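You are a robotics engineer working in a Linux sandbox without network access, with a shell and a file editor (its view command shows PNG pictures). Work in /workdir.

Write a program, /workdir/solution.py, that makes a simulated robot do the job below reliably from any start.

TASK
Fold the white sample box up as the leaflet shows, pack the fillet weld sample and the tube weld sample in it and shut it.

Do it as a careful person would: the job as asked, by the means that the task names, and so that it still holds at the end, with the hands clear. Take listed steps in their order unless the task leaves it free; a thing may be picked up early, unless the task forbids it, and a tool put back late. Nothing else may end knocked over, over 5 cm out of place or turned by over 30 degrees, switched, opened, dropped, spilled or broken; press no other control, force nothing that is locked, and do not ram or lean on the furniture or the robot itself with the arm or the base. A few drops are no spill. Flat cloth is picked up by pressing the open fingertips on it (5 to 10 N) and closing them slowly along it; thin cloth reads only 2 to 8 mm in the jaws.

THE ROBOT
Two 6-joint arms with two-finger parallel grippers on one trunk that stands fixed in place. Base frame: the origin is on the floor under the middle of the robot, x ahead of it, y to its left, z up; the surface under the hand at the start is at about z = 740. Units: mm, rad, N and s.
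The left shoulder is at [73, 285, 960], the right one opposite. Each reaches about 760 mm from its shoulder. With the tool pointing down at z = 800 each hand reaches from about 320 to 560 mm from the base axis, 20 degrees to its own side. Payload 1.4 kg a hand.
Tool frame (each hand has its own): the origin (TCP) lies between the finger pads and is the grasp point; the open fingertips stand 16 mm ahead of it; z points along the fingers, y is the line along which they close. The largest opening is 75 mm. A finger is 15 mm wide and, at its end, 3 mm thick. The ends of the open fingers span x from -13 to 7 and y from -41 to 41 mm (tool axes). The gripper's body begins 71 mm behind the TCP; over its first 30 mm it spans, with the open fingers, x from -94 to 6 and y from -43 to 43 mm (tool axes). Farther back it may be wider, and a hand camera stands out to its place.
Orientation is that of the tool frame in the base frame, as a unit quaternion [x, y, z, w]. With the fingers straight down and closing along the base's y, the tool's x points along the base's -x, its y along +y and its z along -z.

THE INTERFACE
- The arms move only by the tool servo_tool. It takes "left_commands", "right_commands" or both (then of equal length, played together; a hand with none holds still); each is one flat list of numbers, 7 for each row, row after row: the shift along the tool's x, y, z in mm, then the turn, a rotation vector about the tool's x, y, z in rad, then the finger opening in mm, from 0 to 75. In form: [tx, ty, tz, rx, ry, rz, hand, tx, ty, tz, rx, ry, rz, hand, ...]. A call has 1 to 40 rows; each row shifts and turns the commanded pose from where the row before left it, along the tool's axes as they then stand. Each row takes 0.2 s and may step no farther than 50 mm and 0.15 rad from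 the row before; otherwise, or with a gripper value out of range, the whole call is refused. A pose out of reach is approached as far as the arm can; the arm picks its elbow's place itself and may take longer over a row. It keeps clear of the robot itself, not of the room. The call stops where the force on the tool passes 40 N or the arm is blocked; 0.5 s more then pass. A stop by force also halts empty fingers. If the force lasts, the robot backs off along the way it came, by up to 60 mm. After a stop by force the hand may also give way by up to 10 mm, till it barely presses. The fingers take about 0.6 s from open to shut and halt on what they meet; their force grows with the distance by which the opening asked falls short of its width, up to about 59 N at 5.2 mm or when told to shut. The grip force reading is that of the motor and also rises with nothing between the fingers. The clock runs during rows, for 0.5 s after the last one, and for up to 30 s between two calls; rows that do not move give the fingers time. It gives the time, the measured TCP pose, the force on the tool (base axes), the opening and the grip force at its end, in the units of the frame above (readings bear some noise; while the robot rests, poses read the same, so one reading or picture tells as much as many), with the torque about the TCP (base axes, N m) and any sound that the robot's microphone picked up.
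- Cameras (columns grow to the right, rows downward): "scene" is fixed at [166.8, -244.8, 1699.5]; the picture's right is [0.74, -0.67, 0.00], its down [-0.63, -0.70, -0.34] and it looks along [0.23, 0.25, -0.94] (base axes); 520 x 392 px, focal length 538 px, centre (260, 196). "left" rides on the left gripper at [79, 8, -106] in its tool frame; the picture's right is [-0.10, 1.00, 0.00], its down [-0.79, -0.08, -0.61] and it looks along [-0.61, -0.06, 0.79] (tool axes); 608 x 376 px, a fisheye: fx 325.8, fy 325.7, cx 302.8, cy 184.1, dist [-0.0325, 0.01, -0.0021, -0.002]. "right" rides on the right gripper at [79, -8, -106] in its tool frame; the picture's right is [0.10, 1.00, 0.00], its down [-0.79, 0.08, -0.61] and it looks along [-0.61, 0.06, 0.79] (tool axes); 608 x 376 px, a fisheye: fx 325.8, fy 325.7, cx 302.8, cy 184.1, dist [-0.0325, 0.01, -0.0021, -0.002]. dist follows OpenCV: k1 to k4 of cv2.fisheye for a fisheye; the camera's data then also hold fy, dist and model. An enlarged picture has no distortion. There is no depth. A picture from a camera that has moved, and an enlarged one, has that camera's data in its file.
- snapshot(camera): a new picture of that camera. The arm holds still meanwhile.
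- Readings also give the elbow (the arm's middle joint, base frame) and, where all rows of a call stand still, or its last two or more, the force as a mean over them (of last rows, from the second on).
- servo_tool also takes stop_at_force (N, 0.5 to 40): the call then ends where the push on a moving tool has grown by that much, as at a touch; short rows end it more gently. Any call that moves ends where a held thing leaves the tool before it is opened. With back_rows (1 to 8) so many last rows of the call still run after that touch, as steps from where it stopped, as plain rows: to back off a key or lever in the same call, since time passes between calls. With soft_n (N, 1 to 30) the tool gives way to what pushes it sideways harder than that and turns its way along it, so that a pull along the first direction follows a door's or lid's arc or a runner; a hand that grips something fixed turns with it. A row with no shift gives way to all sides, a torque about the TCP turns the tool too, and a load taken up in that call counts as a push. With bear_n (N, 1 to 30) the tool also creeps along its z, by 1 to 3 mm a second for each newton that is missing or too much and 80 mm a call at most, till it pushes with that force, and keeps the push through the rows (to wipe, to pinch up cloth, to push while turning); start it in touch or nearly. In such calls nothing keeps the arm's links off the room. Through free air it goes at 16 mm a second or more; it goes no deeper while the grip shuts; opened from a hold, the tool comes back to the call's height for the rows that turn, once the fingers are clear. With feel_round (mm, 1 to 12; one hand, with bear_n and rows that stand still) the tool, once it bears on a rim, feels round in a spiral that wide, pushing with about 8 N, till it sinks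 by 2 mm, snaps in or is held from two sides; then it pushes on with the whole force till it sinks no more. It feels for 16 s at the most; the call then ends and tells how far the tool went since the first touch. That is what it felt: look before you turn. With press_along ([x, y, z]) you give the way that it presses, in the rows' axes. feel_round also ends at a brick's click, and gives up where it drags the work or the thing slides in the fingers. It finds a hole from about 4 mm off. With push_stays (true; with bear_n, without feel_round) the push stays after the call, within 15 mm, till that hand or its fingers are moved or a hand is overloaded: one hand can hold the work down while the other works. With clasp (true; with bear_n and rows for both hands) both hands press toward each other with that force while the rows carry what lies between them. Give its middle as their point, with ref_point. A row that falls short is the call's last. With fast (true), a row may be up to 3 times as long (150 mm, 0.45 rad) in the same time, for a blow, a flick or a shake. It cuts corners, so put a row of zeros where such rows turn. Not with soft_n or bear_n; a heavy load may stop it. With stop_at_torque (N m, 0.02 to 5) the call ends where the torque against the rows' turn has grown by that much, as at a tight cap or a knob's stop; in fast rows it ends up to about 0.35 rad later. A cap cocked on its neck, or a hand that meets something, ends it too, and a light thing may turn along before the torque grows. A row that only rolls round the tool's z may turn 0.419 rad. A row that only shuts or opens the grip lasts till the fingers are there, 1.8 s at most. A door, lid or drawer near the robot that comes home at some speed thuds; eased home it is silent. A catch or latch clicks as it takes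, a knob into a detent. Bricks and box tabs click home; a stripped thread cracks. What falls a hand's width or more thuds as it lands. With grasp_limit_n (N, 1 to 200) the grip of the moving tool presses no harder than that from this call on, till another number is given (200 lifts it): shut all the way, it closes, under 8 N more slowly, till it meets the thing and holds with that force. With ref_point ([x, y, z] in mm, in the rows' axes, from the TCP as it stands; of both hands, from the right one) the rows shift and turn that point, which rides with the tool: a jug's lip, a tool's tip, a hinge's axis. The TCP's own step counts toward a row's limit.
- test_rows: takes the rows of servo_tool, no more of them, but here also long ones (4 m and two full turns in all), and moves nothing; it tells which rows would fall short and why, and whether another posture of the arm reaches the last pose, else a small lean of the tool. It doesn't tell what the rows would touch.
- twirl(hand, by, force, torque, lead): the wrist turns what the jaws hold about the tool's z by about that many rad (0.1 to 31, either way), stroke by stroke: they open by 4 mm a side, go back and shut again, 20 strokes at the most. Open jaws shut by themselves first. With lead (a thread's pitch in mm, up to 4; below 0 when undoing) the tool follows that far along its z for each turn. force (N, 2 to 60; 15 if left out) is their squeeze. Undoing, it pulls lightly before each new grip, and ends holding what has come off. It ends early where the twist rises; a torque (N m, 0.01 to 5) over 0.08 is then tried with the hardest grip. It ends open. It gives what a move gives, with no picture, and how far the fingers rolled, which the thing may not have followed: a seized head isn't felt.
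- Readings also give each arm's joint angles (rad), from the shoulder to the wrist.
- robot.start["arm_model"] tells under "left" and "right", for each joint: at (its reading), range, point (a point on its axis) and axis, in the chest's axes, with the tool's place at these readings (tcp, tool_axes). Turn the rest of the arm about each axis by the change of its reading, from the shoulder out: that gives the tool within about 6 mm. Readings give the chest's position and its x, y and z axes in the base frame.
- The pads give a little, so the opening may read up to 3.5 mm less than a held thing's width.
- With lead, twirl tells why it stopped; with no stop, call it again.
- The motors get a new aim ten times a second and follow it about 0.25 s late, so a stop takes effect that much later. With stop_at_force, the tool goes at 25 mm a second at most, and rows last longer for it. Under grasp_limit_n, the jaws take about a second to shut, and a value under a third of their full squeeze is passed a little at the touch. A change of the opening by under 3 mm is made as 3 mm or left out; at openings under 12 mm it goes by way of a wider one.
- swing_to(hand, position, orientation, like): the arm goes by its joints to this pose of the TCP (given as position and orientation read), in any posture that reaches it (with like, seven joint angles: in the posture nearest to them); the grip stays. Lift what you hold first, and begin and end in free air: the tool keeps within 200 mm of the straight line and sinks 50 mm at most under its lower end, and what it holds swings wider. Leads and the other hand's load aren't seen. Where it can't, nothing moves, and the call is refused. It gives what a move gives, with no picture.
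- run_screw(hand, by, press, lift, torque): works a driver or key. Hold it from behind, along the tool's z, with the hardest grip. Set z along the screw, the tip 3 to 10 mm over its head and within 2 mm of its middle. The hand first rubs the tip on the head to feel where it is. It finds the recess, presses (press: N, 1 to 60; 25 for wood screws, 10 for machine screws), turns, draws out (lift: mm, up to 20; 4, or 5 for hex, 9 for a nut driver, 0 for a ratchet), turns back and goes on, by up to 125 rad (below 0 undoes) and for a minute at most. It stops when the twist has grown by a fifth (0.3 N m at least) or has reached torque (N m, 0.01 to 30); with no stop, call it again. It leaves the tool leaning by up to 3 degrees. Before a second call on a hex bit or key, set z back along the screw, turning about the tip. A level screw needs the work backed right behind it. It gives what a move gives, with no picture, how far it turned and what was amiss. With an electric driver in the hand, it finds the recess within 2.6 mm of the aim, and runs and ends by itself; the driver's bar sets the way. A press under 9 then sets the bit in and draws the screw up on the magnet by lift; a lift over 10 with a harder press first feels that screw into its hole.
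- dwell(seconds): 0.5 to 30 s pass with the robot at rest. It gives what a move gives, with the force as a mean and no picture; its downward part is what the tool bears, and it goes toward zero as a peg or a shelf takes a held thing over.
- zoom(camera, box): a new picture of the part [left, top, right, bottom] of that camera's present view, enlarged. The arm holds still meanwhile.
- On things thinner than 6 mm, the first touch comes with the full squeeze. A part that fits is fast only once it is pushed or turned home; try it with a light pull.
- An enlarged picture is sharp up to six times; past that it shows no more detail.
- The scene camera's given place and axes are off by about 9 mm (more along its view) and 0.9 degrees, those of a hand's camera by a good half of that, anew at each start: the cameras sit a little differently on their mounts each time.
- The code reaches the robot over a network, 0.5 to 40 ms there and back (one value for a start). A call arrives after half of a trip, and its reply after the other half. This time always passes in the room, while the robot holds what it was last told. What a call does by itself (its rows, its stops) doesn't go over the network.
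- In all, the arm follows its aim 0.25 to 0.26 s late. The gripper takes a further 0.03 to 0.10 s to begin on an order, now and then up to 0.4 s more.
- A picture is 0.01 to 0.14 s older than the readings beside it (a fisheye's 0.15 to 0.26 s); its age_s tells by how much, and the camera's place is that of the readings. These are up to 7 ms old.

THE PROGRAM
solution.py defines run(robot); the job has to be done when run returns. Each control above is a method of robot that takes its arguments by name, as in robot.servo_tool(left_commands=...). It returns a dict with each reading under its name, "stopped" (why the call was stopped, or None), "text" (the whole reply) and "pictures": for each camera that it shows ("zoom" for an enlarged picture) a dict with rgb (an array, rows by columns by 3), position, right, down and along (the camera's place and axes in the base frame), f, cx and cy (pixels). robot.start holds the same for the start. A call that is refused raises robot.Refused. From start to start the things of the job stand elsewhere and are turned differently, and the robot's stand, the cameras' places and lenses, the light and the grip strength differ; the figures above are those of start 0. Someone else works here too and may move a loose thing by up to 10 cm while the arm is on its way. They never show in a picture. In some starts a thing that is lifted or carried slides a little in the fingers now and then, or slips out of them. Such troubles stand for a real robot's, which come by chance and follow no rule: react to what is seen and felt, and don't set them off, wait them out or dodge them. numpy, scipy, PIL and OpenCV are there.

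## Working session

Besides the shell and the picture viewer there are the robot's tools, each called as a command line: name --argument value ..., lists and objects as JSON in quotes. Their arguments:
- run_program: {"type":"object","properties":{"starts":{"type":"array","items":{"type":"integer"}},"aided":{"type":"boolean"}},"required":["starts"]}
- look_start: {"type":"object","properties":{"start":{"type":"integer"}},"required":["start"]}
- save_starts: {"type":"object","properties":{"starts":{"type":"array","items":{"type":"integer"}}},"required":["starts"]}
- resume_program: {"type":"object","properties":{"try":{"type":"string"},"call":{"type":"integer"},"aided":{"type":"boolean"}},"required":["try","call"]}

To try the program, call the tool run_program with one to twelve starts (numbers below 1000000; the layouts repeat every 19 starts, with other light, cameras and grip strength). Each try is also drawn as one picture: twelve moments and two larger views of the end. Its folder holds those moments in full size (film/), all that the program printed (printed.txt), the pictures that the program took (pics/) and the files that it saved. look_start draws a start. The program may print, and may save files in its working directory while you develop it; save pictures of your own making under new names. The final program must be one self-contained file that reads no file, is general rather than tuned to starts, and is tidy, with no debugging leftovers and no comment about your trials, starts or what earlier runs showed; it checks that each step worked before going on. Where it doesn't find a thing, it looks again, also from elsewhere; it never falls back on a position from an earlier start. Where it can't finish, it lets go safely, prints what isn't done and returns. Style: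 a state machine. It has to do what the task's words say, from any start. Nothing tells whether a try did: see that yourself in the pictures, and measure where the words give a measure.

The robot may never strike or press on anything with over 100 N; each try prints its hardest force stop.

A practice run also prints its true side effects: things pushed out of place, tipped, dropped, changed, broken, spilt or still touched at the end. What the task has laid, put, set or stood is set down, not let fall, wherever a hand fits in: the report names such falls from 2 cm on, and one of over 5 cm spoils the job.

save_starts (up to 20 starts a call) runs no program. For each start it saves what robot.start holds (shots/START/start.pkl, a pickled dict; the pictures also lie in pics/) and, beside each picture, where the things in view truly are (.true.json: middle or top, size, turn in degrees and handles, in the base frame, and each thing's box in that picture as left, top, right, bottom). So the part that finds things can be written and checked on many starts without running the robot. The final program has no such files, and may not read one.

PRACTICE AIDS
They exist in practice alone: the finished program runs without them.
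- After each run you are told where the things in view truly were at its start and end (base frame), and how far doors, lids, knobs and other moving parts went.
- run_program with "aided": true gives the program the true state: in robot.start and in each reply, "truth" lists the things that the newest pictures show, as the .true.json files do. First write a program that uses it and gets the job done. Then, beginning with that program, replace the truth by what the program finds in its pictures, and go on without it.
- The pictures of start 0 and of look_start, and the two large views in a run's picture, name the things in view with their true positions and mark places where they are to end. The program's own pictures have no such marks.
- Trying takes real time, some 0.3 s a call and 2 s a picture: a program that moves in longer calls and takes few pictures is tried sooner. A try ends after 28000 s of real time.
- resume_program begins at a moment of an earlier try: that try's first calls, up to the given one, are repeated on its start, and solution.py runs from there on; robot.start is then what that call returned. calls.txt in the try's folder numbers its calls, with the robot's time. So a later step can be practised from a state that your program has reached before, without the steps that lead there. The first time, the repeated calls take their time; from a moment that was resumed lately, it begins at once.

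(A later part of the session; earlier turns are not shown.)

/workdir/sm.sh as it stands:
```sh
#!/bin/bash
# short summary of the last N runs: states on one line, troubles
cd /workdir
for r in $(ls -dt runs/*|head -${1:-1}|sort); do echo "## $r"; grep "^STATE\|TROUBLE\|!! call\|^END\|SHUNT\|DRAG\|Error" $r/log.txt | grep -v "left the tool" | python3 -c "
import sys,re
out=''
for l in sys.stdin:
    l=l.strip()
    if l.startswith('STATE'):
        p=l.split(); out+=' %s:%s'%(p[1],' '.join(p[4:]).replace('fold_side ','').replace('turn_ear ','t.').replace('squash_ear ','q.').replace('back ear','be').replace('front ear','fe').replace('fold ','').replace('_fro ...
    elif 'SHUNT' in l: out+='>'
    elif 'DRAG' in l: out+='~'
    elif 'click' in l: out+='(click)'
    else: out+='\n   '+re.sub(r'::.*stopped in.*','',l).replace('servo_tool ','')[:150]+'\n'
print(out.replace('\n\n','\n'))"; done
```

```bash
cd /workdir; ./sm.sh 6 | uniq | cut -c1-700
```

```text
## runs/087_start10
 0:survey 35:side+~
   TROUBLE 46 no free way for the right hand
 46:side+
   TROUBLE 46 no free way for the right hand
 46:side+
   TROUBLE 46 no free way for the right hand
 46:side+
   TROUBLE 46 no free way for the right hand
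 46:side+
   TROUBLE 46 no free way for the right hand
 46:side+
   TROUBLE 46 no free way for the right hand
   END t65 cpu60 fold side failed (no free way for the right hand)

## runs/087_start11
 0:survey 35:side+~ 80:side+ 108:side-> 157:t.be+ 172:q.be+ 185:t.be- 192:q.be- 204:t.fe+ 221:q.fe+ 233:t.fe- 248:q.fe- 260:front 290:nudge side+ 306:nudge side- 322:roll(click) 352:pack 360:pack 385:pack 400:wing+> 440:wing-> 481:flap 516:raise 538:shut 564:shut
   !! call 578 stopped in row 4 (left hand): the arm was blocked (hand on something outside); the commanded pose is now the measured one 
   TROUBLE 578 the left hand was stopped at its work: stopped in row 4 (left hand): the arm was blocked (hand on something outside); the commanded pose i
 584:shut 626:shut
   !! call 630 stopped in row 14 (right hand): the arm was blocked; the commanded pose is now the measured one 
   TROUBLE 630 the right hand was stopped on its way: stopped in row 14 (right hand): the arm was blocked; the commanded pose is now the measured one
 630:shut
   !! call 632 stopped in row 4 (right hand): the arm was blocked (forearm on something outside); the commanded pose is now the measured one 
   TROUBLE 632 the right hand was stopped on its way: stopped in row 4 (right hand): the arm was blocked (forearm on something outside); the commanded po
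 632:shut
   !! call 634 None :: the right forearm leant on something, up to 30 N
   !! call 636 stopped in row 3 (right hand): the arm was blocked (forearm on something outside); the commanded pose is now the measured one 
   TROUBLE 636 the right hand was stopped at its work: stopped in row 3 (right hand): the arm was blocked (forearm on something outside); the commanded p
   END t1169 cpu201 shut lid failed (the right hand was stopped at its work: stopped in row 3 (right hand): the arm was blocked (forearm on something out

## runs/087_start14
 0:survey 35:side+ 68:side- 110:t.be+ 127:q.be+ 150:q.be+ 167:q.be+ 179:t.be-> 206:q.be->
   TROUBLE 208 the right hand cannot reach
 210:q.be->>> 253:t.fe+>> 286:q.fe+ 306:t.fe- 324:q.fe- 336:front> 374:nudge side+ 390:nudge side-> 414:roll
   TROUBLE 414 no room to work on the front
 414:survey 450:roll
   TROUBLE 450 no room to work on the front
 450:survey 481:roll
   TROUBLE 481 no room to work on the front
 481:survey 512:roll
   TROUBLE 512 no room to work on the front
 512:survey 543:roll
   TROUBLE 543 no room to work on the front
 543:survey 574:roll
   TROUBLE 574 no room to work on the front
 574:survey 605:roll
   TROUBLE 605 no room to work on the front
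   END t958 cpu167 survey failed (no room to work on the front) S+=90 S-=89 be+=94 be-=94 fe+=93 fe-=93 box=311,174,742,44,0

## runs/087_start5
 0:survey 35:side+~ 81:side-> 132:t.be+> 159:q.be+ 171:t.be- 178:q.be- 190:t.fe+ 207:q.be+ 229:q.fe+ 251:t.fe- 268:q.fe- 280:front 310:nudge side- 324:roll 406:roll 468:roll 539:roll> 632:roll 748:roll>
   !! call 787 stopped in row 3 (right hand): the force on the tool passed its limit at 49 N (the readings are from after the stop); the commanded pose i
   TROUBLE 787 the right hand was stopped at its work: stopped in row 3 (right hand): the force on the tool passed its limit at 49 N (the readings are fr
 815:front 835:front 853:front 871:front 889:front
   END t1715 cpu237 fold failed S-=71 be+=98 be-=93 fe+=102 F=11 T=120 I=56 box=375,37,742,-28,0

## runs/087_start8
 0:survey 35:side+~~ 90:side-> 139:t.be+> 166:q.be+ 179:t.be-> 206:q.be- 218:t.fe+ 235:q.fe+ 248:t.fe- 265:q.fe- 277:front 309:nudge side+ 325:roll>(click) 366:pack 394:pack 415:wing+> 453:wing-> 495:flap 526:raise 550:raise 566:shut 597:check
   END t1114 cpu178 None S+=90 S-=91 be-=90 F=90 T=90 I=90 B=88 L=93 w-=90 fl=87

## runs/087_start9
 0:survey 35:side+~~ 87:side->
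   TROUBLE 102 no free way for the right hand
 102:side-
   TROUBLE 102 no free way for the right hand
 102:side-
   TROUBLE 102 no free way for the right hand
 102:side-
   TROUBLE 102 no free way for the right hand
 102:side-
   TROUBLE 102 no free way for the right hand
 102:side-
   TROUBLE 102 no free way for the right hand
   END t183 cpu65 fold side failed (no free way for the right hand) S+=86 be+=-17
```

```bash
cd /workdir && ls && wc -l src/*.py
```

```text
exp1.py
exp10.py
exp11.py
exp12.py
exp13.py
exp14.py
exp15.py
exp16.py
exp17.py
exp18.py
exp19.py
exp2.py
exp20.py
exp21.py
exp3.py
exp4.py
exp5.py
exp6.py
exp7.py
exp8.py
exp9.py
fake.py
fing.py
geo.py
last.sh
layouts.txt
lg.sh
mk.sh
mont.py
off.py
p1.py
p2.py
p3.py
p4.py
patch.py
pics
pv.py
rect.py
rect2.py
runs
shots
sm.sh
solution.py
src
src_bak_066
src_bak_069
src_bak_071
src_bak_077
src_bak_083
start0
t1.py
t10.py
t11.py
t12.py
t13.py
t14.py
t15.py
t16.py
t17.py
t18.py
t19.py
t2.py
t20.py
t21.py
t22.py
t3.py
t30.py
t31.py
t32.py
t33.py
t34.py
t35.py
t36.py
t4.py
t40.py
t41.py
t42.py
t43.py
t5.py
t50.py
t51.py
t52.py
t6.py
t7.py
t8.py
t9.py
tmp
top.py
viz.py
why.py
   129 src/a_base.py
   192 src/b_rig.py
    88 src/c_model.py
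   235 src/d_fit.py
   170 src/dev.py
   113 src/e_table.py
   378 src/e_world.py
   121 src/f_plan.py
   565 src/g_crew.py
   288 src/h_strokes.py
   106 src/i_pack.py
   101 src/j_steps.py
   220 src/k_task.py
     7 src/l_run.py
  2713 total
```

```bash
cd /workdir && cat src/k_task.py src/l_run.py src/j_steps.py
```

```text
MOST_TRIES = collections.defaultdict(lambda: 6, survey=7, inspect=150, pack=10)
MOST_MISHAPS = 5  # In a row.


class Task:
    """The state machine: each state is a method, and the next one follows from what was last seen."""

    def __init__(self, crew):
        self.crew, self.world, self.rig = crew, crew.world, crew.rig
        self.tries, self.put_off = collections.Counter(), set()
        self.locked, self.checked = False, False

    def next_state(self):
        if not self.world.found:
            return self.survey,
        if self.world.unclear:
            return self.inspect,
        due = self.due()
        return next((state for state in due if state not in self.put_off), (self.survey,)) if due else None

    def due(self):
        """The states that could come next, in the leaflet's order."""
        world, angles = self.world, self.world.angles
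        turned = angles['back'] + angles['lid']
        if turned > 172:
            return [] if self.checked else [(self.check_lid,)]
        if turned > 30:
            return [(self.shut_lid,)]
        if sides := self.sides_due():
            return sides
        ears = self.ears_due()
        if not self.locked:
            return ears + self.front_due() * all(state[1] in BACK_EARS for state in ears)
        if len(world.packed) < len(KINDS):
            return ears + [(self.pack,) if world.loose else (self.survey,)]
        flaps = [(self.fold, flap) for flap, least in ((WINGS[0], 84), (WINGS[1], 84), (TUCK, 66))
                 if angles[flap.crease] < least - 2 * self.tries[self.fold, flap]]
        return ears + flaps or [(self.raise_lid,) if lid_corner(angles)[2] < 22 else (self.shut_lid,)]

    def sides_due(self):
        angles, states = self.world.angles, []
        for side in SIDES:
            bare = max(angles[ear] for ear in side.panels[1:]) < 20
            if angles[side.crease] < (88 - 2 * self.tries[self.fold_side, side] if bare else 65):
                states.append((self.fold_side, side))
        return states

    def ears_due(self):
        angles, states = self.world.angles, []
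        for ear in BACK_EARS + FRONT_EARS * (not self.locked):
            if angles[ear.name] < 42:
                states.append((self.turn_ear, ear))
            elif angles[ear.name] < 87 - self.tries[self.squash_ear, ear]:
                states.append((self.squash_ear, ear))
        return states

    def front_due(self):
        angles = self.world.angles
        if angles['front'] < 15:
            return [(self.fold, FRONT)]
        return [(self.nudge, side) for side in SIDES if angles[side.crease] < 83
                and self.tries[self.nudge, side] <= self.tries[self.roll_front,]] + [(self.roll_front,)]

    def survey(self):
        """Looks the table over with the fixed camera and with both hands, and the box from near by."""
        crew, world = self.crew, self.world
        crew.release()
        if self.tries[self.survey,] > 1 and not world.found:
            world.nudged(60.0, 20.0)
        for hand in HANDS:
            crew.withdraw(hand)
        self.glance('scene')
        for hand in HANDS:
            for T in LOOKOUTS[hand]:
                rows = crew.route(hand, T, 75.0)[1]
                if rows:
                    crew.follow(hand, rows)
                    self.glance(hand)
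            if world.found:
                any(crew.looks(hand, here=False))
            self.glance('scene')
            crew.withdraw(hand)

    def glance(self, camera):
        self.world.look(camera)
        if self.world.found:
            self.world.spot(camera, survey=True)

    def inspect(self):
        self.crew.inspect(self.crew.worker)
        if self.world.loose:
            self.world.spot(self.crew.worker)

    def fold(self, flap):
        start = self.world.angles[flap.crease]
        if math.radians(start) * flap.places[0][1] < 12:
            done = lift(self.crew, flap.lift_job())
        else:
            done = push(self.crew, flap.push_job(start))
        self.world.expect(flap.crease, rest_after(flap.top) if done else start, 30.0)
        if flap is FRONT:
            for crease in ('top', 'inner'):
                self.world.bent(crease, 2.0)
        return done

    def fold_side(self, side):
        if self.fold(side):
            for ear in side.panels[1:]:
                self.world.expect(ear, -25.0, 20.0)

    def nudge(self, side):
        play(self.crew, side.nudge_job(self.world.angles[side.crease]))
        self.world.bent(side.crease, 4.0)

    def turn_ear(self, ear):
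        play(self.crew, ear.turn_job(self.world.angles))
        self.world.expect(ear.name, 60.0, 30.0)
        self.world.bent(ear.wall, 3.0)

    def squash_ear(self, ear):
        squash(self.crew, ear.squash_job(self.world.angles))
        self.world.expect(ear.name, 90.0, 30.0)
        self.world.bent(ear.wall, 3.0)

    def roll_front(self):
        world, angles = self.world, self.world.angles
        self.locked = roll(self.crew, roll_job(angles['front'], angles['top'] + angles['inner']))
        if self.locked:
            for crease, angle in zip(ROLL, (90.0, 86.0, 94.0, 90.0, 90.0)):
                world.expect(crease, angle, 1.5)
        else:
            for crease, angle in zip(ROLL, (52.0, 45.0, 45.0)):
                world.expect(crease, angle, 30.0)
        for side in SIDES:
            world.expect(side.crease, *(89.5, 0.5) if self.locked else (angles[side.crease], 4.0))

    def pack(self):
        crew, world = self.crew, self.world
        crew.release()
        thing = min(world.loose[:len(KINDS) - len(world.packed)], key=lambda thing: KINDS.index(thing.kind))
        plan = plan_carry(crew, thing)
        if plan is None:
            raise NoRoom(f'no hand can pack the {thing.kind.name}')
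        hand, wide = plan.hand, PICK_OPENING
        crew.withdraw(OTHER[hand])
        crew.travel(hand, hovering(thing.T @ plan.pick, SIGHT_HEIGHT), wide)
        there, seen = self.rig.goal[hand], sight(crew, hand, thing)
        if seen and np.linalg.norm(Sample(thing.kind, seen.T).points() - thing.points(), axis=1).max() > 25:
            return
        world.loose = [other for other in world.loose if other.distance(seen or thing) > 1]
        if seen is None:
            return
        if self.rig.goal[hand] is not there:
            crew.travel(hand, hovering(seen.T @ plan.pick, SIGHT_HEIGHT), wide)
        if carry(crew, seen, plan):
            world.packed.append(plan.packed)
            seen = sight(crew, hand, plan.packed.moved(world.box))
            if seen and seen.distance(plan.packed.moved(world.box)) < 40:
                world.packed[-1] = Sample(thing.kind, inv(world.box) @ seen.T)
        else:
            sight(crew, hand, seen)

    def raise_lid(self):
        lift(self.crew, raise_job())
        for crease in ('back', 'lid'):
            self.world.expect(crease, 5.0, 30.0)

    def shut_lid(self):
        crew, world = self.crew, self.world
        world.gaping = False
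        inside = shut(crew, close_job(world.angles['back'], world.angles['lid']))
        for crease in LID_PANELS[2:]:
            world.expect(crease, 88.0 if inside else world.angles[crease], 1.5)
        world.nudged(10.0, 3.0)
        for crease in ('back', 'lid'):
            world.expect(crease, 90.0 if inside else 50.0, 100.0)
        for hand in (crew.worker, OTHER[crew.worker]):
            crew.withdraw(hand)
        world.look('scene')

    def check_lid(self):
        """Looks down on the box from two places: an open one has much the same outline, but shows the samples."""
        crew, world, clear = self.crew, self.world, 0
        crew.worker = min(HANDS, key=lambda hand: np.linalg.norm(world.box[:3, 3] - STANDBY[hand][:3, 3]))
        for fits in crew.looks(crew.worker, apply(world.box, RIM * UP), here=False):
            if any(world.in_box(thing) for thing in world.spot(crew.worker)):
                world.gaping = True
                for crease in ('back', 'lid'):
                    world.expect(crease, 20.0, 100.0)
                break
            if (clear := clear + fits) == 2:
                break
        self.checked = clear > 0 and not world.gaping and world.angles['back'] + world.angles['lid'] > 172

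    def step(self, action, *things):
        action(*things)

    def run(self):
        """Goes from state to state; returns what kept it from finishing, or None."""
        mishaps = []
        while state := self.next_state():
            name = state[0].__name__
            self.tries[state] += 1
            if self.tries[state] > MOST_TRIES[name] or len(mishaps) > MOST_MISHAPS:
                return f'{name.replace("_", " ")} failed' + ''.join(f' ({mishap})' for mishap in mishaps[-1:])
            try:
                self.step(*state)
                self.crew.worked = []
                if name != 'inspect':
                    mishaps, self.put_off = [], set()
            except NoRoom as trouble:
                mishaps.append(trouble)
                self.tries[state] -= 1
                self.put_off.add(state)
            except (Trouble, self.rig.robot.Refused) as trouble:
                mishaps.append(trouble)
                self.crew.back_off()
        return None


def run(robot):
    crew = Crew(World(Rig(robot)))
    undone = Task(crew).run()
    crew.retire()
    print(f'Not done: {undone}.' if undone else 'The box is folded, packed and shut.')


def play(crew, job):
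    stroke = crew.prepare(job)
    crew.perform(stroke.hand, stroke.ways)


def squash(crew, job):
    """Pinches an ear on its wall, unless the finger sticks on the way round it."""
    stroke = crew.prepare(job)
    hand, (near, arc, pinch, leave) = stroke.hand, stroke.phases
    crew.perform(hand, near)
    if np.linalg.norm(crew.guide(hand, arc, within=9, most=3)[:2]) < 16:
        crew.perform(hand, pinch)
    crew.perform(hand, leave)


def take_round(crew, hand, rise, up, press, back):
    crew.guide(hand, rise)
    crew.perform(hand, up)
    crew.press(hand, press)
    crew.perform(hand, back)


def push(crew, job):
    """Takes a flap round that stands off the table."""
    stroke = crew.prepare(job)
    crew.perform(stroke.hand, stroke.phases[0])
    take_round(crew, stroke.hand, *stroke.phases[1:])
    return True


def lift(crew, job):
    """Takes a flat flap up by its edge; False if the finger did not get under it."""
    stroke = crew.prepare(job)
    hand, (near, edge, walk, *others) = stroke.hand, stroke.phases
    crew.perform(hand, near)
    crew.rig.settle(hand)
    crew.perform(hand, edge[:1])
    crew.creep(hand, edge[1])
    for way in walk:
        crew.perform(hand, [way])
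    under = np.linalg.norm(crew.lack(hand, walk[-1])) < 16
    if under:
        take_round(crew, hand, *others)
    else:
        crew.perform(hand, [Way(pose(p=40 * UP) @ walk[-1].T, walk[-1].opening, pace=14)])
    return under


def roll(crew, job):
    """Rolls the front wall over the ears and works it down till both tabs have clicked; False if it jams."""
    stroke = crew.prepare(job)
    hand, (over, down, rock, seat, leave), rig = stroke.hand, stroke.phases, crew.rig
    clicks = rig.clicks + 2
    crew.perform(hand, over)
    if any(crew.guide(hand, [way], most=8.0)[2] < -14 for way in down):
        crew.perform(hand, [over[-1], Way(pose(p=60 * UP) @ over[-1].T, over[-1].opening, pace=10)])
        return False
    for turn in range(9):
        crew.perform(hand, rock[:2], rest=3, grasp_limit_n=200)
        if rig.width[hand] > 12.5 and turn % 3 < 2:  # The tabs stand on the floor: the inner finger has to lift them along.
            crew.perform(hand, rock[2:], rest=5)
            crew.perform(hand, [Way(way.T, rig.width[hand] + 4, pace=4) for way in rock[:0:-1]])
        else:
            for way in seat:
                if rig.clicks < clicks:
                    crew.perform(hand, [way], rest=3, grasp_limit_n=9)
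        if rig.clicks >= clicks:
            break
    crew.perform(hand, leave, grasp_limit_n=200)
    return rig.clicks >= clicks


def tuck(crew, hand, down, hold, force):
    """Lowers the lid while the hand that held the rim bends the flap in; True if the flap's edge has passed the rim."""
    crew.guide(hand, down[:1], within=4)
    crew.perform(hold.hand, [tucking(hold, -80, 90, 1.0), tucking(hold, -61, 89, force)], rest=3)
    for way, (y, z) in zip(down[1:], ((-61, 79), (-63, 70), (-69, 69))):
        crew.together({hand: way, hold.hand: tucking(hold, y, z, force, 4)})
    inside = crew.lack(hand, down[-1])[2] > -9
    if not inside:
        crew.perform(hand, down[:1])
    crew.perform(hold.hand, [tucking(hold, -95, 76), tucking(hold, -108, 94, pace=10)])
    return inside


def shut(crew, job):
    """One hand brings the lid over and presses it home once the other has tucked the flap in; False if the flap stays out."""
    stroke = crew.prepare(job)
    hand, (up, down, home, leave), hold = stroke.hand, stroke.phases, crew.hold
    crew.perform(hand, up)
    crew.hold = None
    crew.rig.move(hold.hand, Way(hold.anchor, 0.0))
    crew.perform(hold.hand, [tucking(hold, -78, 72, pace=4), tucking(hold, -108, 94, pace=10)])
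    inside = any(tuck(crew, hand, down, hold, force) for force in (2.8, 3.8, 4.8))
    crew.perform(hold.hand, [tucking(hold, -115, 120, pace=20)])
    if inside:
        crew.guide(hand, home, within=3)
    crew.perform(hand, leave if inside else up[::-1][:5])
    return inside
```

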